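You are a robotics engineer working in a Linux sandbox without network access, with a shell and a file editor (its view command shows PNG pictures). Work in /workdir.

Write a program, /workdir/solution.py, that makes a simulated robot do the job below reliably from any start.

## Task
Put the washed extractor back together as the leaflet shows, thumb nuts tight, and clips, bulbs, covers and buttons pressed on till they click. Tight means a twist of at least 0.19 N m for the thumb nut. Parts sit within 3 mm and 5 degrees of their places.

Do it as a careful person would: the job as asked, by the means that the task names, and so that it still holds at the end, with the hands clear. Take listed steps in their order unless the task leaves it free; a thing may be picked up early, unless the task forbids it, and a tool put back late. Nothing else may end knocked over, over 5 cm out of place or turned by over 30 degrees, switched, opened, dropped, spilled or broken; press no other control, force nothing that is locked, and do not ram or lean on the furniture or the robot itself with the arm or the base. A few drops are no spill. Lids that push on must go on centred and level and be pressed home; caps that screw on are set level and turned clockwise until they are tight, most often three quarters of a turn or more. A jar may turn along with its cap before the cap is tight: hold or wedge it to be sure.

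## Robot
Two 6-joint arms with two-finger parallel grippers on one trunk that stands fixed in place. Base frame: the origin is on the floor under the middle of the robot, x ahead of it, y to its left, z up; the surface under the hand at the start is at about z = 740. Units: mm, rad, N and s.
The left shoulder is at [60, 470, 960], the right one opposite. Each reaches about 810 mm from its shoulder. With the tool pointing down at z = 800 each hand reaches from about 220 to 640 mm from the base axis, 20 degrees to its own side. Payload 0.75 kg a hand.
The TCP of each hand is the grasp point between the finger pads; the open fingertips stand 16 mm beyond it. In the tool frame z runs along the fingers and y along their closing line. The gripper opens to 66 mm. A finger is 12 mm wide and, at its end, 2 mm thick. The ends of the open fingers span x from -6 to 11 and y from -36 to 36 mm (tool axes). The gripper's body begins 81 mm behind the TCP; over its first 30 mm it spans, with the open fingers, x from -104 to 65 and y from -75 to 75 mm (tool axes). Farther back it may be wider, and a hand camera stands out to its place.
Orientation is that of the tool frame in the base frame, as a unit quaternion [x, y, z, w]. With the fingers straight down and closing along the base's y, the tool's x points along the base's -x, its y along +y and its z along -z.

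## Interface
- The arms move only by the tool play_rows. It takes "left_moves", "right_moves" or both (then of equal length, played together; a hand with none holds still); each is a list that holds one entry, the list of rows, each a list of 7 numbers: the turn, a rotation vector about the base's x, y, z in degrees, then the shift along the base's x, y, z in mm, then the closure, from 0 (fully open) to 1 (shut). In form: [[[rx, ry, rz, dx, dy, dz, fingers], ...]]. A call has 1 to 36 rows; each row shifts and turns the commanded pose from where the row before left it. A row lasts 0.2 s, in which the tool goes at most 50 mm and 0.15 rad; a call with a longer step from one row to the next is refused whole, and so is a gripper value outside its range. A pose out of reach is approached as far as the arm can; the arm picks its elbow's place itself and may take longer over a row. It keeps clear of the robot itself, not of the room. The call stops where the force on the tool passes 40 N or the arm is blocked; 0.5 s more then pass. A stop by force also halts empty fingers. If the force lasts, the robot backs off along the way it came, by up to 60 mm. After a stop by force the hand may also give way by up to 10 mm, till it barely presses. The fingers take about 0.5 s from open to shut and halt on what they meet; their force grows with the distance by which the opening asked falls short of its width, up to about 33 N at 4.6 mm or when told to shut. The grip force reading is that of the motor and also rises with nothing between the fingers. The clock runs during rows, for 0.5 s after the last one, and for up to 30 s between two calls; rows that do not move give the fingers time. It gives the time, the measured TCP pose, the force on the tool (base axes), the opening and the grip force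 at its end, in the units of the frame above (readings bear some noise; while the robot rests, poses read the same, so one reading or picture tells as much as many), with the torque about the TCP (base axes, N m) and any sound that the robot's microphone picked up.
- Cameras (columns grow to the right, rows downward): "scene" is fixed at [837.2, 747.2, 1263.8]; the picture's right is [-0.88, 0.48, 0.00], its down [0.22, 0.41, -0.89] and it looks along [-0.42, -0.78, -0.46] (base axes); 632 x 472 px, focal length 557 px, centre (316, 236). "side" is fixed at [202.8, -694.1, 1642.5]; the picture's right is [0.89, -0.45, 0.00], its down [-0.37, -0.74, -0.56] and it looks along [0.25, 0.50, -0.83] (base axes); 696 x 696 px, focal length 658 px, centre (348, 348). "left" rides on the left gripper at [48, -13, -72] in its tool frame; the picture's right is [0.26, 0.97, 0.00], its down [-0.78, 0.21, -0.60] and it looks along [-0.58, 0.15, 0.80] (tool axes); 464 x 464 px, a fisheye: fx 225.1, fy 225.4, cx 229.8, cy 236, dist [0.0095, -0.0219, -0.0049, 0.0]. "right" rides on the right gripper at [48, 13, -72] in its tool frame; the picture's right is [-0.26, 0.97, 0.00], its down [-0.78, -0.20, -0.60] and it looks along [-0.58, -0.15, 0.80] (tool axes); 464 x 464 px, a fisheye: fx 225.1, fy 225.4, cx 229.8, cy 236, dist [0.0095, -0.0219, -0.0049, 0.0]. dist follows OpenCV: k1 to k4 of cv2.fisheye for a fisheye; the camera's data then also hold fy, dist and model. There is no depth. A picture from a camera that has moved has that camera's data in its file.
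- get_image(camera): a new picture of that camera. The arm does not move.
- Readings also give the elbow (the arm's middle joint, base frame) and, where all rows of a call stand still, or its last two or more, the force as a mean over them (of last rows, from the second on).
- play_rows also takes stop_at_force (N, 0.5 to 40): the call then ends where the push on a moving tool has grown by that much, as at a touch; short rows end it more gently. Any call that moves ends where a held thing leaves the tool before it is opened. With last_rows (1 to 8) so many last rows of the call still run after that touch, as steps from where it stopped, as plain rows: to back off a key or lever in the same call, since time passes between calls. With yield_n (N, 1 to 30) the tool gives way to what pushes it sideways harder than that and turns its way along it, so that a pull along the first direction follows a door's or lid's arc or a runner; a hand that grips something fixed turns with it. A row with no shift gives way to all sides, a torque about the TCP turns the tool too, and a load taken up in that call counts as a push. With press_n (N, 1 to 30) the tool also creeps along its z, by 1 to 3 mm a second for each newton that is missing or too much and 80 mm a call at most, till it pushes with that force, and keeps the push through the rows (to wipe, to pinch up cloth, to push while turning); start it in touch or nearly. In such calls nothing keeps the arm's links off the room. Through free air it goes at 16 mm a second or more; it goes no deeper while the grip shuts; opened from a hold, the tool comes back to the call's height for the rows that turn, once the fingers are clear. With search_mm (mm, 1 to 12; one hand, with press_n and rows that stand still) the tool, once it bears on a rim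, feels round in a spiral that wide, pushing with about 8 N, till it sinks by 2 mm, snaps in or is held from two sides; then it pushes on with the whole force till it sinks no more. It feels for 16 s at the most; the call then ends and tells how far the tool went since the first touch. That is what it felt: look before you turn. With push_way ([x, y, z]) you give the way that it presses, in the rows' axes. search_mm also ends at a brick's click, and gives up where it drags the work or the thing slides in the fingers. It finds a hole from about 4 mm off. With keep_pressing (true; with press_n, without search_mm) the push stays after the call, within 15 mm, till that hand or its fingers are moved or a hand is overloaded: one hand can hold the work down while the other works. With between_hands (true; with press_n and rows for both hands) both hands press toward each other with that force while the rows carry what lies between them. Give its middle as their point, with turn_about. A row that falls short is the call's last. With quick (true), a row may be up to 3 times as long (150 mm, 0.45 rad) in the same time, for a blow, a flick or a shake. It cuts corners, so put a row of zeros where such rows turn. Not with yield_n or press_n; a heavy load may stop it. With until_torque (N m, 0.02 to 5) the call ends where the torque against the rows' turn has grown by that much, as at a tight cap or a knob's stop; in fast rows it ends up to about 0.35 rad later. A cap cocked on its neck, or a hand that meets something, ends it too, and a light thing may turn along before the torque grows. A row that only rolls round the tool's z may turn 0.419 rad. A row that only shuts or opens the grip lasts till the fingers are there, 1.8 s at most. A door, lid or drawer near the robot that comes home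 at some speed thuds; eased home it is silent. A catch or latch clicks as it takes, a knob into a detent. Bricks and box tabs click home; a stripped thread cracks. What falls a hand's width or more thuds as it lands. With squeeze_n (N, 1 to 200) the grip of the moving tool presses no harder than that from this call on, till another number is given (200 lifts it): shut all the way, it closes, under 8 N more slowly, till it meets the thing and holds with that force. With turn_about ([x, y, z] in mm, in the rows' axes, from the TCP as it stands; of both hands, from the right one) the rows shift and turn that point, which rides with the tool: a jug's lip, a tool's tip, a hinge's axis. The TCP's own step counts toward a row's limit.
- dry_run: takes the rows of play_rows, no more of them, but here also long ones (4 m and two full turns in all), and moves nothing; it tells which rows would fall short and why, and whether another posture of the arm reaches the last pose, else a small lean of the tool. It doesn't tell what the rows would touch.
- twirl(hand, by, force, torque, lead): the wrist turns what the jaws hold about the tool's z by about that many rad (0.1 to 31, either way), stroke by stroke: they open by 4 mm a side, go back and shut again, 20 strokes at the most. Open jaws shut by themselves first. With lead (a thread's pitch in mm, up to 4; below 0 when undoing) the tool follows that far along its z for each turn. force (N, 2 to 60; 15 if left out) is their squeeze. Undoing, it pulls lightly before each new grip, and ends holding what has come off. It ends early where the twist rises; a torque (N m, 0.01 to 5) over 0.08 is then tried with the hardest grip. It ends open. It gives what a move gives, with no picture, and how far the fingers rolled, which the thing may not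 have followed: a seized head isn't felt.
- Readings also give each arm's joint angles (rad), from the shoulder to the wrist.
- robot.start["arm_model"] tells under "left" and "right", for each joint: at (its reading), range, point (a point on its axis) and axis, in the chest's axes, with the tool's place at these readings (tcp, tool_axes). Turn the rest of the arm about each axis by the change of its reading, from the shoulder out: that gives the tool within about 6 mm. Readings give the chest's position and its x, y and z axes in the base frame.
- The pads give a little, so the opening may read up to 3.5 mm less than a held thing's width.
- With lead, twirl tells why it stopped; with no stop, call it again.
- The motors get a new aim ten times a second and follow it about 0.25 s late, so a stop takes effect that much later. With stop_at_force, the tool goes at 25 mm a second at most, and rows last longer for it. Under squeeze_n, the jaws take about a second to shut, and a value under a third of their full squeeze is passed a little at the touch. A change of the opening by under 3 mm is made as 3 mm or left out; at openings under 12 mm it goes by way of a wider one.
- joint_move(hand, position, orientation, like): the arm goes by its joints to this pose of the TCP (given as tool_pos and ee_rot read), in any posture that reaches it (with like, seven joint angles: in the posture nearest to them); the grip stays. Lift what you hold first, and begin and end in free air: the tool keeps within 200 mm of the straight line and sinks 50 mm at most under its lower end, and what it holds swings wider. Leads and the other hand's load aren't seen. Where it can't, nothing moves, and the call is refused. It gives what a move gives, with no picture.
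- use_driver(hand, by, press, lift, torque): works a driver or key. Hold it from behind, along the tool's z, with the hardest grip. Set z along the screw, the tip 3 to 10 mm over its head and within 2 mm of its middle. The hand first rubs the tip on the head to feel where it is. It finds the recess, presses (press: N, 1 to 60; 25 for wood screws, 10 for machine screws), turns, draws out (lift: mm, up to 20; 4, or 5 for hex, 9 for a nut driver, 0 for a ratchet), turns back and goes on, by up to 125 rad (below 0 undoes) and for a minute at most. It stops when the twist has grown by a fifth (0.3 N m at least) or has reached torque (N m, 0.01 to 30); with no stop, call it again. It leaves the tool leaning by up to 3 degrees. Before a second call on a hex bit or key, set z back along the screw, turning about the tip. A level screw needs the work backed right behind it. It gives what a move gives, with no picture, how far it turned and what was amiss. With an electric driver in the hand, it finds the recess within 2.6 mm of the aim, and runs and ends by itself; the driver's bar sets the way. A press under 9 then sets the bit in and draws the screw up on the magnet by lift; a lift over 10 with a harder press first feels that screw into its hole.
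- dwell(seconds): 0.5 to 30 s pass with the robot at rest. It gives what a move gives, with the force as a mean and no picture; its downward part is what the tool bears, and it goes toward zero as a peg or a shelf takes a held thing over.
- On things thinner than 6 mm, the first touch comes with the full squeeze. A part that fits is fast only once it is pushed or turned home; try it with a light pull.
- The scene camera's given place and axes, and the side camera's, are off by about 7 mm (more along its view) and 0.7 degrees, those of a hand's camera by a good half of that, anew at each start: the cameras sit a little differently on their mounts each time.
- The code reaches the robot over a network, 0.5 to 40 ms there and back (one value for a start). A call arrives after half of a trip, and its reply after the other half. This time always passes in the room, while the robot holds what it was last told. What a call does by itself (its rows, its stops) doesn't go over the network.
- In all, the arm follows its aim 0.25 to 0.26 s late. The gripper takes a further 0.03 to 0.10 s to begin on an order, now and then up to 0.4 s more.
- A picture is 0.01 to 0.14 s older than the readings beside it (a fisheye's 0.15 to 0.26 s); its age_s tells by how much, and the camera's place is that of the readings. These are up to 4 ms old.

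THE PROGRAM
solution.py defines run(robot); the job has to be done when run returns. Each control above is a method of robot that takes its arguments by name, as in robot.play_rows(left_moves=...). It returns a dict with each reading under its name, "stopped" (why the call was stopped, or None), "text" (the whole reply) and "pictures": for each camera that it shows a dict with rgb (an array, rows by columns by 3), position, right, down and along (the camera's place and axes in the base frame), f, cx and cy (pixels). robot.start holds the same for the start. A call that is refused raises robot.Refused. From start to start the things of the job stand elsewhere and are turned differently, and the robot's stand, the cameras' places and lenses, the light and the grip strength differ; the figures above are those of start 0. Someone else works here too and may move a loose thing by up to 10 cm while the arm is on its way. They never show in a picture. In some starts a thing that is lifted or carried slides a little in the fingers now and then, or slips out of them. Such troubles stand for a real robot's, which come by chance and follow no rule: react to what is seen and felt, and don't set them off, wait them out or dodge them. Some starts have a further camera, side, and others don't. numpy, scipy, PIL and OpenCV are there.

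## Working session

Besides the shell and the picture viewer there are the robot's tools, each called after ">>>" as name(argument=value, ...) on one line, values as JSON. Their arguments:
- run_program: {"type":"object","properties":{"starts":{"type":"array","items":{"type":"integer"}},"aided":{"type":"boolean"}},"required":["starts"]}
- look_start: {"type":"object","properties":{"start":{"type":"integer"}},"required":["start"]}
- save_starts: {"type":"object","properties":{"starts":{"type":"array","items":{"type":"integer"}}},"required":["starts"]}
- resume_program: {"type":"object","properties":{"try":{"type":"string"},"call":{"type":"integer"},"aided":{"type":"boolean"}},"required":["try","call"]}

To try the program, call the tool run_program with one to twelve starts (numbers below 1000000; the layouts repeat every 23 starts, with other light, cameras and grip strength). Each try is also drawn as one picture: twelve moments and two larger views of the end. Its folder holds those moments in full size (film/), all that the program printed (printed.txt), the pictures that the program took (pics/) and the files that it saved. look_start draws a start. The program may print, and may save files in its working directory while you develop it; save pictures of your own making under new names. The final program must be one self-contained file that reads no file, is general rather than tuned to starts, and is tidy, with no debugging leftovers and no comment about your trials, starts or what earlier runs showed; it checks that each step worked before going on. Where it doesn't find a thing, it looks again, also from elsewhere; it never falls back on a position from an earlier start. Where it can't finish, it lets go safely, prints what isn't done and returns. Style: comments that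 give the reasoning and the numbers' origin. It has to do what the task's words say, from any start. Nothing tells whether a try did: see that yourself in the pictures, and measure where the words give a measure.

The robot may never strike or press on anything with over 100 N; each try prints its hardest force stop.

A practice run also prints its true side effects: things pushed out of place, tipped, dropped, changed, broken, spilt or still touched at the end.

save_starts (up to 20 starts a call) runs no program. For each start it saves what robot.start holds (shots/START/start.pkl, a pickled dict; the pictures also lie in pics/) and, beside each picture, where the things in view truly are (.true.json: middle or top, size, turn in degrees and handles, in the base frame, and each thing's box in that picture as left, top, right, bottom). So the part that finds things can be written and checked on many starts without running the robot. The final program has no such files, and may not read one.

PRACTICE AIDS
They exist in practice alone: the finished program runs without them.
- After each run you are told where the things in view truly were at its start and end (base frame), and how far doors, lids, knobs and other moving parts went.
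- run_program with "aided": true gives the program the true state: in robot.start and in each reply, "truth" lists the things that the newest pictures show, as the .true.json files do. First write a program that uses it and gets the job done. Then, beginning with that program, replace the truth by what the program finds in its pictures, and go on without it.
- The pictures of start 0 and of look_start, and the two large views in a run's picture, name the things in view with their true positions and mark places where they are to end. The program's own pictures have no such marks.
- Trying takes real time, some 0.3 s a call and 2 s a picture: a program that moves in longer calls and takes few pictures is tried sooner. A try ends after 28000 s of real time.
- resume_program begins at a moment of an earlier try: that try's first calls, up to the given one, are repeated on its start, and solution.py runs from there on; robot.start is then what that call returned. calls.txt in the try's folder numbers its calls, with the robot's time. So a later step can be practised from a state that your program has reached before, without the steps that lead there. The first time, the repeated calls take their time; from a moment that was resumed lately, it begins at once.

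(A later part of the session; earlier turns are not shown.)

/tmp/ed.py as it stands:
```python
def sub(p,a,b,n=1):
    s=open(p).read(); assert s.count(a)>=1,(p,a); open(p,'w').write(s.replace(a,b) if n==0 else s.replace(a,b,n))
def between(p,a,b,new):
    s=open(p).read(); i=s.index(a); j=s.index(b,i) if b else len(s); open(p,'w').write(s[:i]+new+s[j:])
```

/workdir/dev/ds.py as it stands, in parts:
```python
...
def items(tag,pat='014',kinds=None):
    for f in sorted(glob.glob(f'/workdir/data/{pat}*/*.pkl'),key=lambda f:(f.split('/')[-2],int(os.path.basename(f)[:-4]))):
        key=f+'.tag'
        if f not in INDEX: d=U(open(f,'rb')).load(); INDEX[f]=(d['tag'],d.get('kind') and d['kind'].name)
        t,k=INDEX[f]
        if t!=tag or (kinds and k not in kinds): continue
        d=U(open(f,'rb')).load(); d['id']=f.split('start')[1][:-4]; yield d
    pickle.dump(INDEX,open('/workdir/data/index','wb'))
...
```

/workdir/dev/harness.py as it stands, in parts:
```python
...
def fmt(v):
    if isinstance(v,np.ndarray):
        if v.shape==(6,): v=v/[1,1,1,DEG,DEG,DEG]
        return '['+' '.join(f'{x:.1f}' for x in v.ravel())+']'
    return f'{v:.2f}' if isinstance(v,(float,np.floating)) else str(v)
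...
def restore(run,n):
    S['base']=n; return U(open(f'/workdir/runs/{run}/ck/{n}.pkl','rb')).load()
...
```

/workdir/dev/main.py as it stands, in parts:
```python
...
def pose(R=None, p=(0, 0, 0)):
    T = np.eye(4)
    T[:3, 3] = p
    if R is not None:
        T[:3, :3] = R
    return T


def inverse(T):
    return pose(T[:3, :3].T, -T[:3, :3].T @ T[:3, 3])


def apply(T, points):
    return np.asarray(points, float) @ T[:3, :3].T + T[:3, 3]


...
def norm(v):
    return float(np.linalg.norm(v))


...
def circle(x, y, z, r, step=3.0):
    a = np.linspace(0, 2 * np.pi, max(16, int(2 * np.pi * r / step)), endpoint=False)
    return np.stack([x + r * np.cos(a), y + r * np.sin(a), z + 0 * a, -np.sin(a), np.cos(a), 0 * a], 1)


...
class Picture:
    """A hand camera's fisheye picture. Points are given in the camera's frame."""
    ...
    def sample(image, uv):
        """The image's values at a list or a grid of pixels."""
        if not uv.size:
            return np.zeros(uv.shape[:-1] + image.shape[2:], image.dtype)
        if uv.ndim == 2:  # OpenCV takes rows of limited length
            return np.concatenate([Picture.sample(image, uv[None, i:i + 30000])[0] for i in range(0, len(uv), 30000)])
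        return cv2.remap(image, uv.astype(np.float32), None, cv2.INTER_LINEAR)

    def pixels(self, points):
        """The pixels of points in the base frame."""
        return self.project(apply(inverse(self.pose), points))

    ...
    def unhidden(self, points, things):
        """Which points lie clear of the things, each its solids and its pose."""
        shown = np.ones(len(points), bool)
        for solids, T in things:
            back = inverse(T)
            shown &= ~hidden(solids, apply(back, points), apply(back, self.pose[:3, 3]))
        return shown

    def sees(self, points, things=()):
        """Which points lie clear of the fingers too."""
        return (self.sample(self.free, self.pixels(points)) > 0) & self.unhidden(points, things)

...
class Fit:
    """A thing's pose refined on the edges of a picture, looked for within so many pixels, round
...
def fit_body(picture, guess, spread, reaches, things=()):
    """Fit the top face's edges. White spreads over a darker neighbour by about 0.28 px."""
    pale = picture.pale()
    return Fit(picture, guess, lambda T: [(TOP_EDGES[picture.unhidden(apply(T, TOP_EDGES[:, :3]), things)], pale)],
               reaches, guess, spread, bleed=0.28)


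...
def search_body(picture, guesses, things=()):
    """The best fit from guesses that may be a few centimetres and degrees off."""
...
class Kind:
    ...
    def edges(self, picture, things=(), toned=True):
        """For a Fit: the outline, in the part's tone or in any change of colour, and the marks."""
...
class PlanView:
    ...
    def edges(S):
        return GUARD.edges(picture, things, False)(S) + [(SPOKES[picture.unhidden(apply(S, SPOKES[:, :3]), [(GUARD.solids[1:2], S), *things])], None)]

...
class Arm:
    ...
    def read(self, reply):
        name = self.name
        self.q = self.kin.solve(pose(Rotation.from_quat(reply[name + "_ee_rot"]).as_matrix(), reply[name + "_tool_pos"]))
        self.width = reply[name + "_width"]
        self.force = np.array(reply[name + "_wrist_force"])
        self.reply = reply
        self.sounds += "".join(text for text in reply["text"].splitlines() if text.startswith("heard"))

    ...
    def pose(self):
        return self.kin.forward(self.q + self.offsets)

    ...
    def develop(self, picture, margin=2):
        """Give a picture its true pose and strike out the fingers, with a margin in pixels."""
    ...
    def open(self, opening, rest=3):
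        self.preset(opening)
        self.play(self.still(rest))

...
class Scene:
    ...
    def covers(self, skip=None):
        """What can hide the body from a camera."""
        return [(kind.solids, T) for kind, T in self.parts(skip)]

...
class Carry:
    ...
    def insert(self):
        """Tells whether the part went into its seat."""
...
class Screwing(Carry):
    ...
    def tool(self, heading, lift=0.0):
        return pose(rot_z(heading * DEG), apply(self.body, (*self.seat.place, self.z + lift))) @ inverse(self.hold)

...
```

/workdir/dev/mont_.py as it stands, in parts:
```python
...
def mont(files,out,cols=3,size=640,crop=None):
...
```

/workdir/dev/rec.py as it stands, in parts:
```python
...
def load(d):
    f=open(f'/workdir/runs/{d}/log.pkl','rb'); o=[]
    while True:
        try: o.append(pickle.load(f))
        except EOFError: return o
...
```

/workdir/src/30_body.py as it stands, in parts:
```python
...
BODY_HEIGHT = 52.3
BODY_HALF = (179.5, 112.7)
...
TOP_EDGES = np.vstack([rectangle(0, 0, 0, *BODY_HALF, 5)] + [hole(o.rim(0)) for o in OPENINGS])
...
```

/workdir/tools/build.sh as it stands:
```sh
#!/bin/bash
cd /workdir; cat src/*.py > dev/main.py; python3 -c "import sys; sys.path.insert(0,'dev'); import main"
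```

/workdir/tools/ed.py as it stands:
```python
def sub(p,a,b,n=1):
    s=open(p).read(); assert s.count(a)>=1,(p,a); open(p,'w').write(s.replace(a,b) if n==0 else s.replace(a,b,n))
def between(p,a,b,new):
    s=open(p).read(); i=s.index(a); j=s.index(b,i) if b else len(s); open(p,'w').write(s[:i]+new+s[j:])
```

```bash
cd /workdir && cat dev/harness.py | head -120; cat dev/presses.py | head -30; cat dev/mont_.py
```

```text
"""dev only: notes, overlays, checkpoints"""
import os; os.environ['OPENBLAS_NUM_THREADS']='1'
import sys,pickle,glob,time,traceback,itertools; sys.path.insert(0,'/workdir/dev')
import main
from main import *
from rec import Rec
cv2.setNumThreads(1); np.set_printoptions(precision=1,suppress=True,linewidth=220)
S=dict(robot=None,f=None,n=0,base=0)
def fmt(v):
    if isinstance(v,np.ndarray):
        if v.shape==(6,): v=v/[1,1,1,DEG,DEG,DEG]
        return '['+' '.join(f'{x:.1f}' for x in v.ravel())+']'
    return f'{v:.2f}' if isinstance(v,(float,np.floating)) else str(v)
def log(*a):
    if not S['f']: S['f']=open('notes.txt','w')
    r=S['robot']; print(f"{r.n+S['base']} t{r.t:.0f}",*a,file=S['f'],flush=True)
def note(arm,picture,tag,part=None,body_pose=None,**kw):
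    if 'truth' in kw:
        T=kw.pop('truth'); r=S['robot']
        if r.truth is not None:
            if picture is None: r.get_image(camera=arm.name)
            c=[t for t in r.truth if norm(np.array(t['centre'][:2])-T[:2,3])<14 and (not part or part[0].name.split()[-1] in t['name']) and (part or 'nut' in t['name'])]
            kw['true']=' '.join(f"{t['centre']} y{t.get('yaw')} t{t.get('tilt')}".replace('.0','').replace(', ',',') for t in c)
    log(arm.name[0] if arm else '-',tag,part[0].name if part else '',' '.join(f'{k}={fmt(v)}' for k,v in kw.items()))
    if picture is not None:
        im=cv2.resize(picture.raw[...,::-1],None,fx=2,fy=2,interpolation=cv2.INTER_CUBIC)
        def dots(P,col):
            if len(P):
                for u in picture.pixels(P[:,:3]): cv2.circle(im,tuple(((u+.5)*2-.5).round().astype(int)),1,col,-1)
        if part and part[1] is not None:
            for E,t in part[0].edges(picture)(part[1]): dots(apply(part[1],E[:,:3]),(0,0,255))
        if body_pose is not None:
            P=apply(body_pose,TOP_EDGES[:,:3]); dots(P[picture.sees(P)],(0,200,0))
        os.makedirs('o',exist_ok=True); cv2.imwrite(f"o/{S['robot'].n+S['base']:04d}_{tag}.jpg",im)
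main.note=note; main.print=lambda *a:None
class Rec2(Rec):
    def __getattr__(s,name):
        call=Rec.__getattr__(s,name)
        def c(**kw):
            r=call(**kw)
            if name!='get_image':
                ex=[l for l in r['text'].split('\n') if l.strip() and not l.startswith(('time_s','left_','right_','chest','left joints','right joints','stops so far'))]
                if ex: log('   >',' | '.join(ex).replace('; the commanded pose is now the measured one','').replace(' tool went since the first touch','')[:300])
            return r
        return c
def wrap_robot(robot):
    S['robot']=Rec2(robot); return S['robot']
KINDS={k.name:k for k in COUNTS}
class P(pickle.Pickler):
    def persistent_id(s,o):
        if isinstance(o,Kind): return ('kind',o.name)
        if isinstance(o,Rec): return ('robot',)
        if isinstance(o,Seat): return ('seat',[x for st in STEPS for x in st].index(o))
class U(pickle.Unpickler):
    def persistent_load(s,i): return KINDS[i[1]] if i[0]=='kind' else S['robot'] if i[0]=='robot' else [x for st in STEPS for x in st][i[1]]
def save(job,tag):
    n=S['robot'].n+S['base']; os.makedirs('ck',exist_ok=True)
    with open(f'ck/{n}.pkl','wb') as f: P(f).dump(job)
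    log('== checkpoint',tag)
def restore(run,n):
    S['base']=n; return U(open(f'/workdir/runs/{run}/ck/{n}.pkl','rb')).load()
def full(robot,job=None):
    """the whole job, going on after a step that fails"""
    if job is None:
        robot=wrap_robot(robot); job=Job(robot); job.look_round(); sc=job.scene
        log('survey',len(sc.loose),sc.body[:2,3].round(),[(p.kind.name,p.pose[:2,3].round().tolist(),round(float(p.merit),2)) for p in sc.loose if p.merit<.6],[k.name for k in sc.missing()])
    sc=job.scene; bad=[]
    for seats in job.to_do:
        if not seats: continue
        save(job,seats[0].kind.name)
        try: job.fill(seats)
        except Exception as e:
            log('FAILED',e if isinstance(e,GiveUp) else traceback.format_exc()); bad.append(str(e)[:60])
            for a in job.arms:
                if a.closure==1: a.open(min(66,a.width+12)); a.line(raised(a.pose,35))
            for s in seats:
                P=[p for p in sc.loose if p.kind is s.kind]
                if P: sc.loose.remove(min(P,key=lambda p:norm(p.pose[:3,3]-(sc.body@s.at(0))[:3,3])))
                sc.fitted.append(Sighting(s.kind,s.at(s.depth),1))
            seats.clear()
    save(job,'end')
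    try: job.tidy_up()
    except Exception as e: log('FAILED',traceback.format_exc()); bad.append('back')
    job.stand_clear(job.arms); log('END',bad); print('END',bad)
import sys; sys.path.insert(0,'/workdir/dev')
from harness import *
from rec import load
def calls(run):
    f=open(f'/workdir/runs/{run}/log.pkl','rb'); o=[]
    while True:
        try: n,kw,r,_=pickle.load(f); r.pop('pictures',None) if n!='start' else 0; o.append((n,kw,r))
        except EOFError: return o
def arms_of(run):
    n=min(int(os.path.basename(f)[:-4]) for f in glob.glob(f'/workdir/runs/{run}/ck/*.pkl')); return {a.name[0]:a for a in restore(run,n).arms}
if __name__=='__main__':
  rows=[]
  for run in sorted(glob.glob(f'/workdir/runs/{sys.argv[1]}_*')):
    run=os.path.basename(run); L=calls(run); A=arms_of(run); first=None
    for l in open(f'/workdir/runs/{run}/notes.txt'):
        if ' pressed ' in l:
            n=int(l.split()[0]); a=A[l.split()[2]]; by=int(l.split('by=')[1].split()[0])
            if first is None: first=n-1
            a.read(L[first][2]); T0=a.pose; q0=a.q; F0=a.force; a.read(L[n][2]); T1=a.pose
            R=rot_z(a.kin.bearing(T0[:3,3])); d=R.T@(apply(T1,PAD)-apply(T0,PAD)); load=a.kin.jacobian(q0+a.offsets,apply(T0,PAD))[:3].T@(-by*UP)/STIFFNESS
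            rows.append((round(abs(tilt_of(T0))),f"{run[9:]} {n} t{tilt_of(T0):.0f} r{norm((T0[:3,3]-a.kin.shoulder)[:2]):.0f} q5={q0[4]/DEG:.0f} by{by} d={fmt(d)} F0={fmt(R.T@F0)} F={fmt(R.T@a.force)} dq={fmt((a.q-q0)[[1,2,4]]/DEG)} cmd={fmt(load[[1,2,4]]/DEG)}"))
        elif 'relaxed' in l: first=None
  rows.sort(key=lambda r:-r[0]); print('\n'.join(r[1] for r in rows[:int(sys.argv[2])])); print('\n'.join(r[1] for r in rows[-40::8]))
import cv2,numpy as np,sys,os
def mont(files,out,cols=3,size=640,crop=None):
    t=[]
    for f in files:
        im=cv2.imread(f) if isinstance(f,str) else f
        if crop: im=im[crop[1]:crop[3],crop[0]:crop[2]]
        im=cv2.resize(im,(size,int(size*im.shape[0]/im.shape[1])),interpolation=cv2.INTER_CUBIC)
        if isinstance(f,str): cv2.putText(im,os.path.basename(f)[:-4],(5,20),0,.6,(0,0,255),2)
        t.append(im)
    h=max(a.shape[0] for a in t)
    t=[np.pad(a,((0,h-a.shape[0]),(0,0),(0,0))) for a in t]
    while len(t)%cols: t.append(np.zeros_like(t[0]))
    cv2.imwrite(out,np.vstack([np.hstack(t[i:i+cols]) for i in range(0,len(t),cols)]))
if __name__=='__main__':
    mont(sys.argv[4:],sys.argv[1],int(sys.argv[2]),int(sys.argv[3]))
```

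```bash
cd /workdir && cat > /tmp/insp2.py <<'E'
import sys; sys.path.insert(0,'/workdir/dev')
from presses import *
from mont_ import mont
def pics(pattern, tags=(' inspect bulb',)):
    for d in sorted(glob.glob('/workdir/runs/'+pattern)):
        run=os.path.basename(d); L=load(run); cks=sorted(int(os.path.basename(f)[:-4]) for f in glob.glob(d+'/ck/*.pkl')); last=''
        for l in open(d+'/notes.txt'):
            w=l.split()
            if ' body ' in l: last=l
            if any(t in l for t in tags):
                n=int(w[0]); job=restore(run,max(c for c in cks if c<n)); a={x.name[0]:x for x in job.arms}[w[2]]
                while L[n][0]!='get_image': n-=1
                if L[n-1][0]=='get_image': n-=1
                a.read(L[n-1][2]); p=a.develop(Picture(L[n][2]['pictures'][a.name]))
                yield run,n,job,a,p,l,last
if __name__=='__main__':
    ims=[]
    for run,n,job,a,p,l,last in pics('017_start[78]*'):
        f=fit_body(p,job.scene.body,[3]*3+[.4*DEG]*3,(7,4,3,2,2),job.scene.covers())
        g=search_body(p,[job.scene.body],job.scene.covers())
        print(run[9:],n,a.name[0],f"sup {f.support:.2f} n{f.count}",fmt(gap(job.scene.body,f.pose)),f"| sup {g.support:.2f}",fmt(gap(job.scene.body,g.pose)),'|',last.split('body')[1].strip(),'|',l.split('at=')[1][:16])
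        im=cv2.resize(p.raw[...,::-1],None,fx=2,fy=2,interpolation=cv2.INTER_CUBIC)
        P=apply(f.pose,np.vstack([TOP_EDGES]+[circle(*s,4,17.5) for s in SOCKETS])[:,:3])
        for u in p.pixels(P[p.sees(P)]): cv2.circle(im,tuple(((u+.5)*2-.5).round().astype(int)),1,(0,0,255),-1)
        cv2.putText(im,run[9:]+a.name[0],(2,30),0,1,(0,0,255),2); ims.append(im)
    pickle.dump(ims,open('/tmp/ims.pkl','wb'))
E
python3 /tmp/insp2.py
```

```text
70 1346 r sup 0.96 n142 [0.5 -1.4 1.4 0.2 -0.2 -0.2] | sup 0.97 [0.6 -1.3 1.4 0.2 -0.3 -0.3] | sup=0.96 n=138 off=[0.3 -0.1 1.4 0.3 -0.1 -0.2] | [-0.2 0.5 -2.0] 
70 1428 l sup 1.00 n122 [-0.3 -1.5 0.3 0.1 0.0 -0.1] | sup 1.00 [-0.3 -1.5 0.3 0.2 0.0 -0.1] | sup=1.00 n=122 off=[-0.2 -0.3 0.3 0.1 0.0 -0.1] | [0.8 -1.0 -2.8] 
71 1398 r sup 0.92 n137 [0.8 -1.7 0.9 0.5 -0.1 -0.2] | sup 0.92 [0.7 -1.8 0.6 0.7 -0.2 -0.1] | sup=0.94 n=134 off=[0.6 -0.4 1.0 0.4 -0.1 -0.2] | [-0.5 0.9 -2.1] 
71 1473 l sup 0.99 n121 [-0.3 -0.6 0.4 0.2 0.1 -0.1] | sup 0.99 [-0.3 -0.6 0.3 0.2 0.1 -0.2] | sup=0.99 n=121 off=[-0.3 -0.1 0.4 0.2 0.1 -0.1] | [0.7 -0.8 -3.2] 
72 1063 r sup 0.98 n205 [0.6 -0.7 0.3 0.1 0.1 0.2] | sup 0.98 [0.6 -0.7 0.3 0.1 0.1 0.2] | sup=0.98 n=205 off=[0.1 -0.1 0.3 0.1 0.1 0.0] | [-0.5 -0.9 -3.0]
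72 1109 l sup 0.98 n188 [-0.8 -0.0 1.3 -0.1 0.1 0.0] | sup 0.98 [-0.9 -0.0 1.3 -0.1 0.1 0.0] | sup=0.98 n=188 off=[-0.6 -0.0 1.3 -0.1 0.1 0.0] | [1.2 -1.0 -2.9] 
73 1462 r sup 0.27 n227 [-5.0 -3.4 4.0 0.3 0.4 -0.1] | sup 0.25 [-1.1 -3.3 5.9 -0.5 -1.3 -2.9] | sup=0.94 n=137 off=[-0.5 -0.4 1.8 -0.2 -0.2 0.1] | [-0.3 -0.0 -3.3]
73 1528 l sup 0.30 n224 [-5.6 1.1 -1.2 -0.2 0.0 -0.2] | sup 0.33 [-26.9 8.8 16.7 -0.5 4.9 12.9] | sup=0.99 n=134 off=[-0.4 0.4 0.2 -0.0 -0.0 0.0] | [0.7 -0.9 -3.0] 
74 1356 r sup 0.88 n144 [-0.5 0.1 1.0 0.0 -0.3 -0.3] | sup 0.87 [-0.5 0.2 0.9 0.0 -0.4 -0.3] | sup=0.88 n=144 off=[-0.3 0.2 1.0 0.0 -0.3 -0.1] | [0.0 0.3 -4.0] w
74 1433 l sup 1.00 n124 [-1.0 0.3 0.4 0.1 0.0 -0.1] | sup 0.94 [-1.3 -2.4 0.4 0.8 0.1 0.1] | sup=1.00 n=125 off=[-0.2 -0.1 0.4 0.1 0.0 0.0] | [0.8 -0.9 -3.5] 
76 1135 r sup 0.99 n296 [-0.2 -0.3 0.9 0.2 0.2 0.1] | sup 0.99 [-0.1 -0.3 1.0 0.2 0.3 0.1] | sup=0.99 n=296 off=[-0.1 0.0 0.9 0.2 0.2 0.0] | [-0.2 -0.8 -3.4]
76 1192 r sup 1.00 n207 [-0.1 0.1 1.0 0.1 -0.2 0.0] | sup 0.93 [-0.2 0.2 1.5 0.4 -0.3 0.0] | sup=1.00 n=207 off=[-0.2 0.2 1.0 0.1 -0.2 -0.0] | [-0.5 -0.9 -3.0]
80 1290 l sup 0.99 n132 [-1.0 0.4 0.0 0.1 0.1 -0.1] | sup 0.91 [-1.2 -2.6 -0.1 0.9 0.2 0.0] | sup=1.00 n=133 off=[-0.1 0.2 0.0 0.1 0.1 -0.1] | [0.7 -1.0 -3.0] 
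80 1340 r sup 0.94 n140 [0.7 -2.6 1.1 0.5 -0.1 -0.1] | sup 0.94 [0.7 -2.7 0.7 0.7 -0.1 -0.1] | sup=0.93 n=135 off=[0.6 -1.1 1.3 0.3 -0.1 -0.1] | [-0.2 0.7 -2.2] 
84 1486 l sup 0.18 n192 [-9.4 5.6 -3.3 -0.1 0.3 -0.1] | sup 0.33 [-23.4 17.8 2.5 7.9 7.7 7.6] | sup=0.99 n=138 off=[-0.5 -0.5 -0.4 -0.1 0.2 0.5] | [0.3 -0.2 -2.9] 
84 1571 r sup 0.21 n221 [-1.8 -0.4 5.0 0.2 0.4 -0.2] | sup 0.35 [-10.2 7.7 1.3 4.1 -1.4 1.3] | sup=0.99 n=139 off=[0.2 -0.1 -0.5 -0.0 0.1 0.1] | [-0.8 -1.1 -3.7]
85 1450 l sup 0.89 n157 [-2.0 -1.5 0.7 0.5 0.3 0.2] | sup 0.91 [-2.0 -1.5 0.3 0.7 0.4 0.2] | sup=0.98 n=148 off=[-0.8 -1.0 1.2 0.2 0.4 0.2] | [0.4 0.3 -3.0] w
85 1494 r sup 1.00 n186 [0.9 0.2 0.8 0.3 0.1 -0.1] | sup 1.00 [0.9 0.2 0.7 0.4 0.1 -0.1] | sup=1.00 n=186 off=[0.7 0.4 0.8 0.3 0.1 -0.1] | [-0.8 -1.2 -3.3]
87 1092 l sup 1.00 n128 [0.1 -0.5 0.1 -0.1 0.0 0.0] | sup 0.92 [-0.0 -3.5 0.2 0.7 0.1 0.0] | sup=1.00 n=128 off=[0.1 -0.2 0.1 -0.1 0.0 0.0] | [0.7 -0.9 -3.2] 
87 1154 r sup 0.94 n145 [0.0 -2.4 0.6 0.0 -0.1 -0.3] | sup 0.95 [0.0 -2.4 0.7 0.0 -0.2 -0.3] | sup=0.97 n=140 off=[0.1 -0.5 0.7 0.0 -0.1 -0.2] | [-0.5 0.4 -2.7] 
```

```bash
cd /workdir && python3 -c "
import pickle,sys; sys.path.insert(0,'dev')
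from mont_ import mont
I=pickle.load(open('/tmp/ims.pkl','rb')); mont([I[i][100:800,:] for i in (2,13,18,19)],'v/m1.png',2,928)"
```

```text
(no output)
```

View /workdir/v/m1.png

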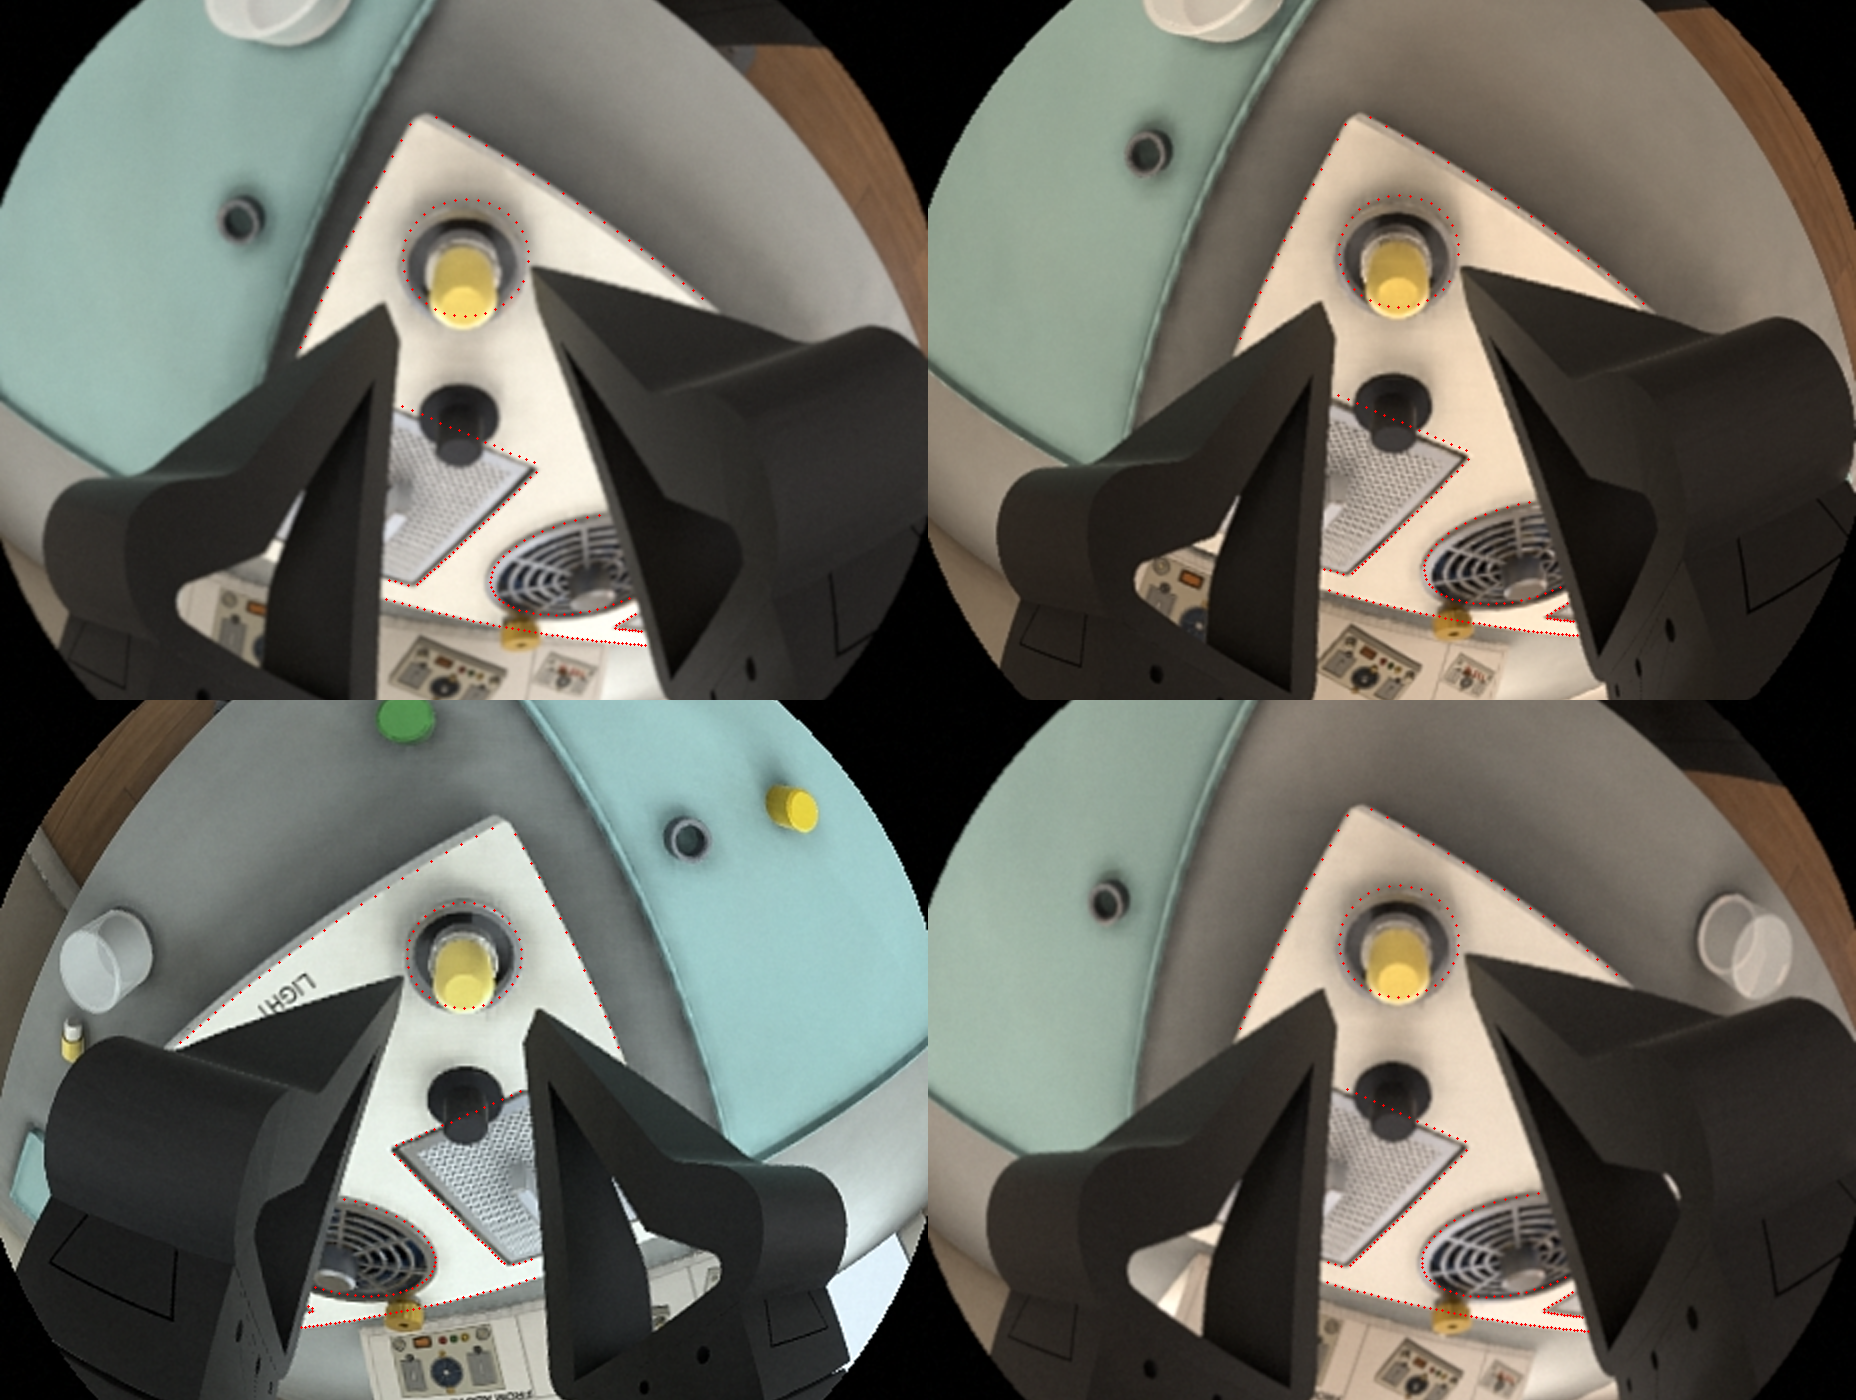

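```bash
cd /workdir && cat > /tmp/insp3.py <<'E'
import sys; sys.path.insert(0,'/tmp')
from insp2 import *
import collections
def fit2(picture, guess, spread, reaches, things=(), power=4):
    pale = picture.pale(); T=guess
    for image, some in ((255*(pale/np.percentile(pale[::4,::4],98))**power, reaches[:-2]), (pale, reaches[-2:])):
        fit=Fit(picture, T, lambda T: [(TOP_EDGES[picture.unhidden(apply(T, TOP_EDGES[:, :3]), things)], image.astype(np.float32))], some, guess, spread, bleed=0.28); T=fit.pose
    return fit
import pickle,os
if not os.path.exists('/tmp/ip.pkl'):
    D=[]
    for run,n,job,a,p,l,last in itertools.chain(pics('017_*',(' inspect bulb',' inspect lamp',' inspect red',' inspect yellow',' inspect clip')),pics('022_*',(' inspect bulb',' inspect lamp'))):
        kind=KINDS[l.split(' inspect ')[1].split(' at=')[0]]
        f=search_body(p,[job.scene.body],job.scene.covers())
        if f.support<.8: continue
        D.append((run,n,p,kind.name,f.pose,[(k.name,T) for k,T in job.scene.parts()]))
    pickle.dump(D,open('/tmp/ip.pkl','wb'))
D=pickle.load(open('/tmp/ip.pkl','rb'))
out=collections.defaultdict(list)
for run,n,p,k,B0,parts in D:
    kind=KINDS[k]; cov=[(KINDS[k].solids,T) for k,T in parts]
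    seat=min((s for st in STEPS for s in st if s.kind is kind),key=lambda s:norm(apply(B0,(*s.place,0))-p.tool[:3,3]))
    g=B0@seat.at(0); P=Fit(p,g,kind.edges(p,[(BODY,B0)],kind not in PALE),(6,4,3,2),g,[3,3,.05,.01,.01,.02],doubt=.3).pose
    ray=P[:3,3]-p.pose[:3,3]
    for dy in (-3,0,3):
      for name,F in (('old',fit_body),('p3',lambda *a:fit2(*a,power=3)),('p5',lambda *a:fit2(*a,power=5))):
        f=F(p,B0@pose(p=(0,dy,0)),[3]*3+[.4*DEG]*3,(7,4,3,2,2),cov); B=f.pose
        e=apply(inverse(B),p.pose[:3,3]); r=B[:3,:3].T@ray; hit=e-r*(e[2]-15)/r[2]*1
        Q=Fit(p,B@seat.at(0),kind.edges(p,[(BODY,B)],kind not in PALE),(6,4,3,2),B@seat.at(0),[3,3,.05,.01,.01,.02],doubt=.3).pose
        out[k,name].append(np.r_[gap(B@seat.at(0),Q)[:2]*[np.sign(seat.place[0]),1],f.support])
for k,v in sorted(out.items()): v=np.array(v); print(k,len(v),np.median(v,0).round(2).tolist(),np.std(v,0).round(2).tolist(),'y pct',np.percentile(v[:,1],[2,10,90,98]).round(1))
E
time python3 /tmp/insp3.py
```

```text
('bulb', 'old') 72 [-0.31, 0.78, 0.95] [0.25, 1.57, 0.07] y pct [-0.5 -0.2  3.7  4.4]
('bulb', 'p3') 72 [-0.31, -0.02, 0.99] [0.2, 1.13, 0.03] y pct [-0.5 -0.2  2.5  3.9]
('bulb', 'p5') 72 [-0.3, -0.01, 0.99] [0.18, 0.96, 0.04] y pct [-0.5 -0.2  0.2  3.6]
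('clip', 'old') 72 [-0.02, -0.18, 0.96] [0.1, 0.09, 0.02] y pct [-0.4 -0.3 -0.   0. ]
('clip', 'p3') 72 [-0.02, -0.18, 0.96] [0.1, 0.09, 0.02] y pct [-0.4 -0.3 -0.   0. ]
('clip', 'p5') 72 [-0.02, -0.18, 0.96] [0.1, 0.09, 0.02] y pct [-0.4 -0.3 -0.   0. ]
('lamp cover', 'old') 102 [-0.28, 0.67, 0.95] [0.5, 1.24, 0.06] y pct [-0.5 -0.2  3.1  3.7]
('lamp cover', 'p3') 102 [-0.29, 0.16, 0.95] [0.44, 1.14, 0.05] y pct [-0.4 -0.3  3.   3.4]
('lamp cover', 'p5') 102 [-0.29, 0.13, 0.96] [0.41, 1.03, 0.05] y pct [-0.4 -0.3  2.5  3.3]
('red button', 'old') 36 [1.01, -0.9, 0.94] [0.68, 0.26, 0.03] y pct [-1.4 -1.2 -0.6 -0.5]
('red button', 'p3') 36 [1.01, -0.9, 0.94] [0.68, 0.26, 0.03] y pct [-1.4 -1.2 -0.6 -0.5]
('red button', 'p5') 36 [1.01, -0.9, 0.94] [0.68, 0.26, 0.03] y pct [-1.4 -1.2 -0.6 -0.5]
('yellow button', 'old') 27 [0.73, -0.57, 0.93] [0.4, 1.08, 0.06] y pct [-1.1 -1.   1.7  2.6]
('yellow button', 'p3') 27 [0.73, -0.59, 0.94] [0.37, 0.75, 0.05] y pct [-1.1 -1.1 -0.4  1.9]
('yellow button', 'p5') 27 [0.73, -0.87, 0.94] [0.37, 0.24, 0.04] y pct [-1.1 -1.1 -0.5 -0.4]
real	0m53.712s
user	0m49.910s
sys	0m1.625s
```

```bash
cd /workdir && cat > /tmp/insp4.py <<'E'
exec(open('/tmp/insp3.py').read().split('out=coll')[0])
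ims=[]
for run,n,p,k,B0,parts in D:
    kind=KINDS[k]; cov=[(KINDS[k].solids,T) for k,T in parts]
    if kind not in (BULB,COVER): continue
    seat=min((s for st in STEPS for s in st if s.kind is kind),key=lambda s:norm(apply(B0,(*s.place,0))-p.tool[:3,3]))
    ys=[]
    for dy in (-3,0,3):
        f=fit2(p,B0@pose(p=(0,dy,0)),[3]*3+[.4*DEG]*3,(7,4,3,2,2),cov,power=5); B=f.pose
        Q=Fit(p,B@seat.at(0),kind.edges(p,[(BODY,B)],kind not in PALE),(6,4,3,2),B@seat.at(0),[3,3,.05,.01,.01,.02],doubt=.3).pose
        ys.append((gap(B@seat.at(0),Q)[1],f.support))
    if max(y for y,_ in ys)>1.2:
        x=np.sign(seat.place[0])*150
        prof=p.sample(p.pale(),p.pixels(apply(B,np.array([(x,-112.7+d,0) for d in np.arange(-7,5)]))))
        print(run[9:],n,k[:4],np.round(ys,2).tolist(),'eye',fmt(apply(inverse(B),p.pose[:3,3])),prof.round().astype(int).tolist())
E
time python3 /tmp/insp4.py
```

```text
71 1398 bulb [[2.57, 0.92], [0.02, 1.0], [-0.01, 1.0]] eye [171.8 -121.7 123.8] [83, 79, 76, 72, 112, 173, 178, 189, 193, 184, 177, 172]
71 1501 lamp [[1.69, 0.92], [1.67, 0.92], [0.15, 0.96]] eye [170.2 -122.1 128.1] [81, 76, 72, 69, 92, 152, 167, 158, 150, 147, 139, 136]
71 1530 lamp [[3.92, 0.89], [0.08, 0.98], [0.08, 0.98]] eye [-168.5 -128.5 131.7] [75, 72, 68, 111, 156, 159, 162, 161, 158, 154, 151, 145]
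74 1433 bulb [[3.41, 0.94], [-0.11, 1.0], [-0.13, 1.0]] eye [-171.3 -125.3 135.2] [64, 62, 60, 69, 118, 132, 132, 143, 147, 147, 143, 140]
74 1497 lamp [[2.59, 0.83], [-0.0, 1.0], [-0.01, 1.0]] eye [-172.1 -125.8 135.4] [74, 67, 62, 63, 110, 137, 133, 142, 144, 139, 134, 131]
80 1290 bulb [[3.66, 0.91], [-0.08, 0.99], [0.03, 0.99]] eye [-173.6 -125.6 133.9] [58, 58, 56, 64, 114, 130, 129, 140, 147, 147, 142, 139]
80 1340 bulb [[2.55, 0.94], [-0.17, 0.99], [-0.19, 0.99]] eye [173.3 -122.4 129.1] [69, 66, 62, 59, 83, 142, 144, 143, 146, 143, 139, 135]
80 1367 lamp [[2.63, 0.8], [0.86, 0.77], [-0.12, 0.93]] eye [-176.5 -130.4 128.5] [55, 54, 63, 104, 123, 125, 125, 126, 126, 121, 115, 113]
80 1400 lamp [[3.34, 0.9], [-0.06, 0.96], [-0.06, 0.96]] eye [174.8 -125.3 126.7] [68, 64, 61, 70, 123, 144, 144, 131, 126, 124, 119, 114]
87 1092 bulb [[3.51, 0.92], [-0.07, 1.0], [-0.08, 1.0]] eye [-172.2 -125.8 133.9] [79, 74, 70, 75, 137, 155, 154, 175, 186, 181, 179, 173]
87 1154 bulb [[1.56, 0.95], [-0.12, 0.99], [-0.17, 0.99]] eye [172.7 -120.6 131.3] [70, 67, 66, 61, 65, 117, 147, 153, 159, 156, 155, 151]
87 1209 lamp [[1.32, 0.94], [0.2, 0.97], [0.2, 0.97]] eye [172.7 -119.7 129.6] [72, 72, 69, 64, 61, 102, 148, 146, 144, 138, 132, 125]
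90 1230 lamp [[3.45, 0.89], [0.11, 0.96], [0.11, 0.96]] eye [159.7 -125.0 128.2] [58, 56, 53, 60, 116, 127, 127, 121, 124, 121, 117, 111]
91 1397 lamp [[1.3, 0.81], [1.3, 0.81], [0.31, 0.97]] eye [163.4 -132.0 119.1] [29, 46, 90, 112, 113, 113, 115, 117, 112, 109, 105, 98]
111 1233 lamp [[3.14, 0.97], [3.14, 0.97], [3.14, 0.97]] eye [164.5 -111.8 132.5] [47, 43, 45, 45, 41, 39, 39, 88, 112, 114, 112, 109]
111 1236 lamp [[3.02, 0.95], [3.01, 0.95], [3.0, 0.95]] eye [166.8 -112.7 134.9] [49, 47, 45, 46, 45, 45, 39, 89, 122, 112, 116, 111]
111 1247 lamp [[1.34, 0.95], [1.34, 0.95], [1.33, 0.95]] eye [169.3 -115.8 128.4] [45, 43, 45, 45, 42, 43, 43, 103, 121, 118, 117, 110]
112 1699 bulb [[4.18, 0.89], [0.15, 0.97], [0.13, 0.97]] eye [-173.3 -127.6 128.8] [77, 73, 72, 121, 159, 158, 154, 165, 172, 174, 172, 167]
real	0m8.086s
user	0m7.522s
sys	0m0.316s
```

```bash
cd /workdir && python3 - <<'E'
import sys; sys.path.insert(0,'tools')
from ed import *
between('src/30_body.py','def fit_body(','def colour_cast','''def fit_body(picture, guess, spread, reaches, things=()):
    """Fit the top face's edges. White spreads over a darker neighbour by about 0.28 px. A side
    that is seen nearly edge on is a narrow light band, whose foot may be taken for the edge; so
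    the fit is tried again from a band's width farther in."""
    pale = picture.pale()

    def fit(T, reaches):
        return Fit(picture, T, lambda T: [(TOP_EDGES[picture.unhidden(apply(T, TOP_EDGES[:, :3]), things)], pale)], reaches, guess, spread, bleed=0.28)

    best = fit(guess, reaches)
    eye = apply(inverse(best.pose), picture.pose[:3, 3])
    for axis, band in enumerate((np.abs(eye[:2]) - BODY_HALF) * BODY_HEIGHT / (eye[2] + BODY_HEIGHT)):
        if 0.7 < band < 9:
            best = max(best, fit(best.pose @ pose(p=-band * np.sign(eye[axis]) * np.eye(3)[axis]), (3, 2, 2)), key=lambda f: f.support)
    return best


''')
E
bash tools/build.sh; sed -i "s/for name,F in (('old',fit_body).*/for name,F in (('new',fit_body),):/" /tmp/insp3.py; time python3 /tmp/insp3.py; sed -i 's/f=fit2(p,B0@pose(p=(0,dy,0)),\(.*\),power=5)/f=fit_body(p,B0@pose(p=(0,dy,0)),\1)/' /tmp/insp4.py; python3 /tmp/insp4.py | cut -c1-120
```

```text
('bulb', 'new') 72 [-0.31, -0.04, 0.99] [0.2, 0.24, 0.02] y pct [-0.5 -0.2  0.1  0.8]
('clip', 'new') 72 [-0.02, -0.18, 0.96] [0.1, 0.09, 0.02] y pct [-0.4 -0.3 -0.   0. ]
('lamp cover', 'new') 102 [-0.33, 0.08, 0.96] [0.24, 0.8, 0.02] y pct [-0.4 -0.3  1.   3.1]
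('red button', 'new') 36 [1.01, -0.9, 0.94] [0.68, 0.26, 0.03] y pct [-1.4 -1.2 -0.6 -0.5]
('yellow button', 'new') 27 [0.73, -0.86, 0.94] [0.37, 0.24, 0.04] y pct [-1.1 -1.1 -0.5 -0.4]
111 1233 lamp [[3.14, 0.97], [3.14, 0.98], [3.14, 0.98]] eye [164.5 -111.9 132.5] [47, 43, 45, 45, 41, 39, 39, 88, 112, 
111 1236 lamp [[3.01, 0.95], [3.01, 0.95], [3.0, 0.95]] eye [166.8 -112.7 134.9] [49, 47, 45, 46, 45, 45, 39, 89, 122, 1
111 1247 lamp [[1.35, 0.95], [1.34, 0.95], [1.32, 0.96]] eye [169.3 -115.8 128.4] [45, 43, 45, 45, 42, 43, 43, 104, 121,
real	0m15.696s
user	0m15.403s
sys	0m0.119s
```

```bash
cd /workdir && cat /tmp/cov.py | head -30; python3 /tmp/cov.py "lamp cover" | cut -c1-210 | tail -40
```

```text
import glob,re,sys
for d in sorted(glob.glob('/workdir/runs/01[67]_*')+glob.glob('/workdir/runs/022_*')):
    on=False; out=[]
    for l in open(d+'/notes.txt'):
        w=l.split()
        if 'MOVE' in l: 
            on=sys.argv[1] in l and 'to=seat' in l
            if on: out.append('\n'+d[-8:].replace('start','')+' '+w[0]+' '+w[2]+' t'+re.search(r'tilts=\[\S+ (\S+)\]',l)[1])
        if not on: continue
        g=lambda k:re.search(k+r'=\[([^\]]*)\]',l)[1].split()
        if ' offered ' in l: out.append('|O '+','.join(g('at')[:2]))
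        if ' lower ' in l: out.append(g('at')[2])
        if ' searched ' in l: out.append('S'+g('at')[2])
        if ' pressed ' in l: out.append('P'+g('at')[2])
        if 'snap' in l: out.append('!')
        if ' inspect ' in l: out.append('I'+','.join(g('at')))
    print(' '.join(out),end='')
_59 1708 r t-0.0 |O 0.1,0.4 5.7 5.6 5.3 5.1 4.3 S-1.3 ! P-3.3 I-1.3,-1.3,-4.3 
_59 1741 l t-0.5 |O -0.5,0.1 3.2 0.4 ! P-0.8 I0.5,0.8,-5.2
_60 1276 l t0.1 |O -0.6,-0.0 5.1 -0.1 ! P-1.4 I0.8,-1.2,-2.6 
_60 1302 r t-0.1 |O 0.2,-0.2 4.7 0.4 P-2.6 ! P-3.7 I-0.6,0.0,-4.5
_63 1380 r t0.1 |O -0.3,-0.0 5.9 3.7 3.0 3.0 2.9 P2.9 P2.8 P2.8 I-0.1,-0.9,-0.7 I-0.3,-0.3,-2.0 ! P-0.4 I-0.5,-0.9,-3.1 
_63 1425 l t-0.0 |O 0.2,-0.8 4.5 0.2 ! P-1.8 I1.1,-1.1,-3.8
_65 1303 l t0.1 |O -0.4,0.4 5.4 5.1 4.7 -1.6 ! P-3.4 I0.7,-1.4,-2.5 
_65 1335 r t0.0 |O 1.5,-1.6 3.3 0.1 ! P-2.7 I-0.1,0.7,-4.7
_66 1771 l t0.0 |O -0.2,-0.0 5.9 1.3 ! P-2.1 I0.5,0.5,-3.8 
_66 1795 r t0.0 |O -0.0,-0.1 4.1 3.4 3.3 2.5 ! P-6.5 I-0.1,-0.2,-3.0
_68 1638 r t0.2 |O 0.3,0.2 3.0 0.6 ! P-1.2 I-0.3,-0.7,-2.9 
_68 1667 l t-0.3 |O -2.3,-1.0 5.2 2.6 2.5 -1.7 ! P-3.1 I0.7,-1.4,-2.8
_70 1428 l t0.0 |O -0.5,0.7 6.3 3.1 2.3 ! P-3.1 I0.7,-0.6,-3.3 
_70 1459 r t0.0 |O 0.3,-1.0 2.6 -0.7 ! P-1.9 I-1.1,1.2,-5.1
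_71 1473 r t0.0 |O -0.2,-0.6 5.7 -0.4 ! P-2.0 I-0.2,0.7,-3.2 
_71 1501 l t0.0 |O 0.0,-0.2 4.9 2.8 -1.8 ! P-3.5 I0.6,-0.9,-3.4
_72 1109 r t0.0 |O -0.1,0.1 5.5 0.6 P-2.4 ! P-3.6 I-0.2,-0.2,-3.4 
_72 1139 l t0.0 |O 0.2,-0.0 4.8 -0.4 ! P-2.4 I1.4,-1.1,-3.6
_73 1528 r t0.1 |O 0.0,-0.3 3.6 -0.2 ! P-3.7 I-0.4,0.3,-4.6 
_73 1553 l t-0.0 |O -0.1,0.2 4.8 -0.1 ! P-1.2 I0.9,-0.9,-3.6
_74 1433 r t0.0 |O -0.4,-0.2 4.9 0.5 ! P-2.6 I-0.9,0.2,-4.7 
_74 1464 l t0.0 |O 0.1,0.2 3.6 3.1 -2.5 ! P-3.9 I-0.1,1.0,-3.7
_76 1192 r t0.0 |O -0.4,0.5 6.1 1.4 ! P-1.6 I0.1,-1.1,-3.2 
_76 1222 r t8.0 |O -0.3,-0.3 7.2 3.1 2.4 ! P-3.4 I-0.7,-1.1,-3.0
_80 1340 l t0.0 |O 0.3,-0.2 5.8 -0.0 ! P-1.7 I0.2,2.4,-1.9 
_80 1367 r t0.0 |O -1.3,1.3 7.2 3.1 3.0 -1.5 ! P-3.4 I-0.6,1.8,-3.4
_84 1571 l t-0.1 |O 0.3,-0.8 3.1 -0.4 ! P-1.6 I0.9,-1.1,-2.8 
_84 1601 r t0.0 |O 0.4,-0.6 6.6 1.1 ! P-0.9 I-0.6,1.3,-5.7
_85 1494 r t-0.3 |O -0.0,-0.5 4.5 0.5 ! P-2.1 I-0.7,-1.4,-2.2 
_85 1518 l t-0.1 |O 0.1,0.3 3.5 -0.4 ! P-1.7 I0.8,0.5,-4.7
_87 1154 l t0.0 |O 0.2,0.3 5.3 4.1 4.0 -0.4 ! P-2.0 I0.2,2.0,-4.7 
_87 1184 r t0.0 |O -0.2,0.2 5.6 -0.5 ! P-1.8 I-0.6,0.3,-3.8
_90 1154 l t0.0 |O -0.1,-0.5 5.9 1.7 P-0.4 P-0.7 P-7.8 I0.4,-0.7,-2.7 I0.6,-1.1,-2.3 ! P-1.4 I0.8,-0.6,-3.8 
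_90 1198 r t0.0 |O 0.4,0.2 4.4 3.3 1.3 ! P-2.6 I-0.6,2.2,-5.1
_91 1328 l t-0.2 |O -0.4,0.4 2.7 0.7 ! P-2.1 I1.7,-1.0,-4.2 
_91 1356 r t-0.2 |O 0.1,0.0 7.5 5.0 |O 0.0,0.7 6.4 4.4 4.3 3.3 2.9 ! P-9.2 I-0.4,-1.3,-2.1
111 1203 r t-0.1 |O -0.5,0.1 4.8 3.9 3.2 2.8 2.4 P1.7 P1.6 P1.6 I-0.9,1.4,-1.6 I-0.6,1.2,-1.3 P0.2 P-0.0 P-0.2 I-0.5,-0.1,-2.5 I-0.6,-0.7,-1.6 |O 0.1,-0.1 4.0 2.6 -1.7 ! P-3.1 I-0.3,-0.4,-4.1 
111 1269 r t-0.1 |O -0.4,-0.0 5.3 5.2 4.5 |O -0.3,-0.6 4.3 4.0 3.1 2.7 1.7 ! P-2.6 I-0.5,-1.3,-3.1
112 1699 l t0.0 |O 0.3,-0.0 4.9 -0.5 ! P-2.3 I0.3,2.5,-8.2 
112 1723 r t0.0 |O -0.8,-0.0 6.0 2.7 -1.2 ! P-2.9 I-0.3,1.5,-2.3
```

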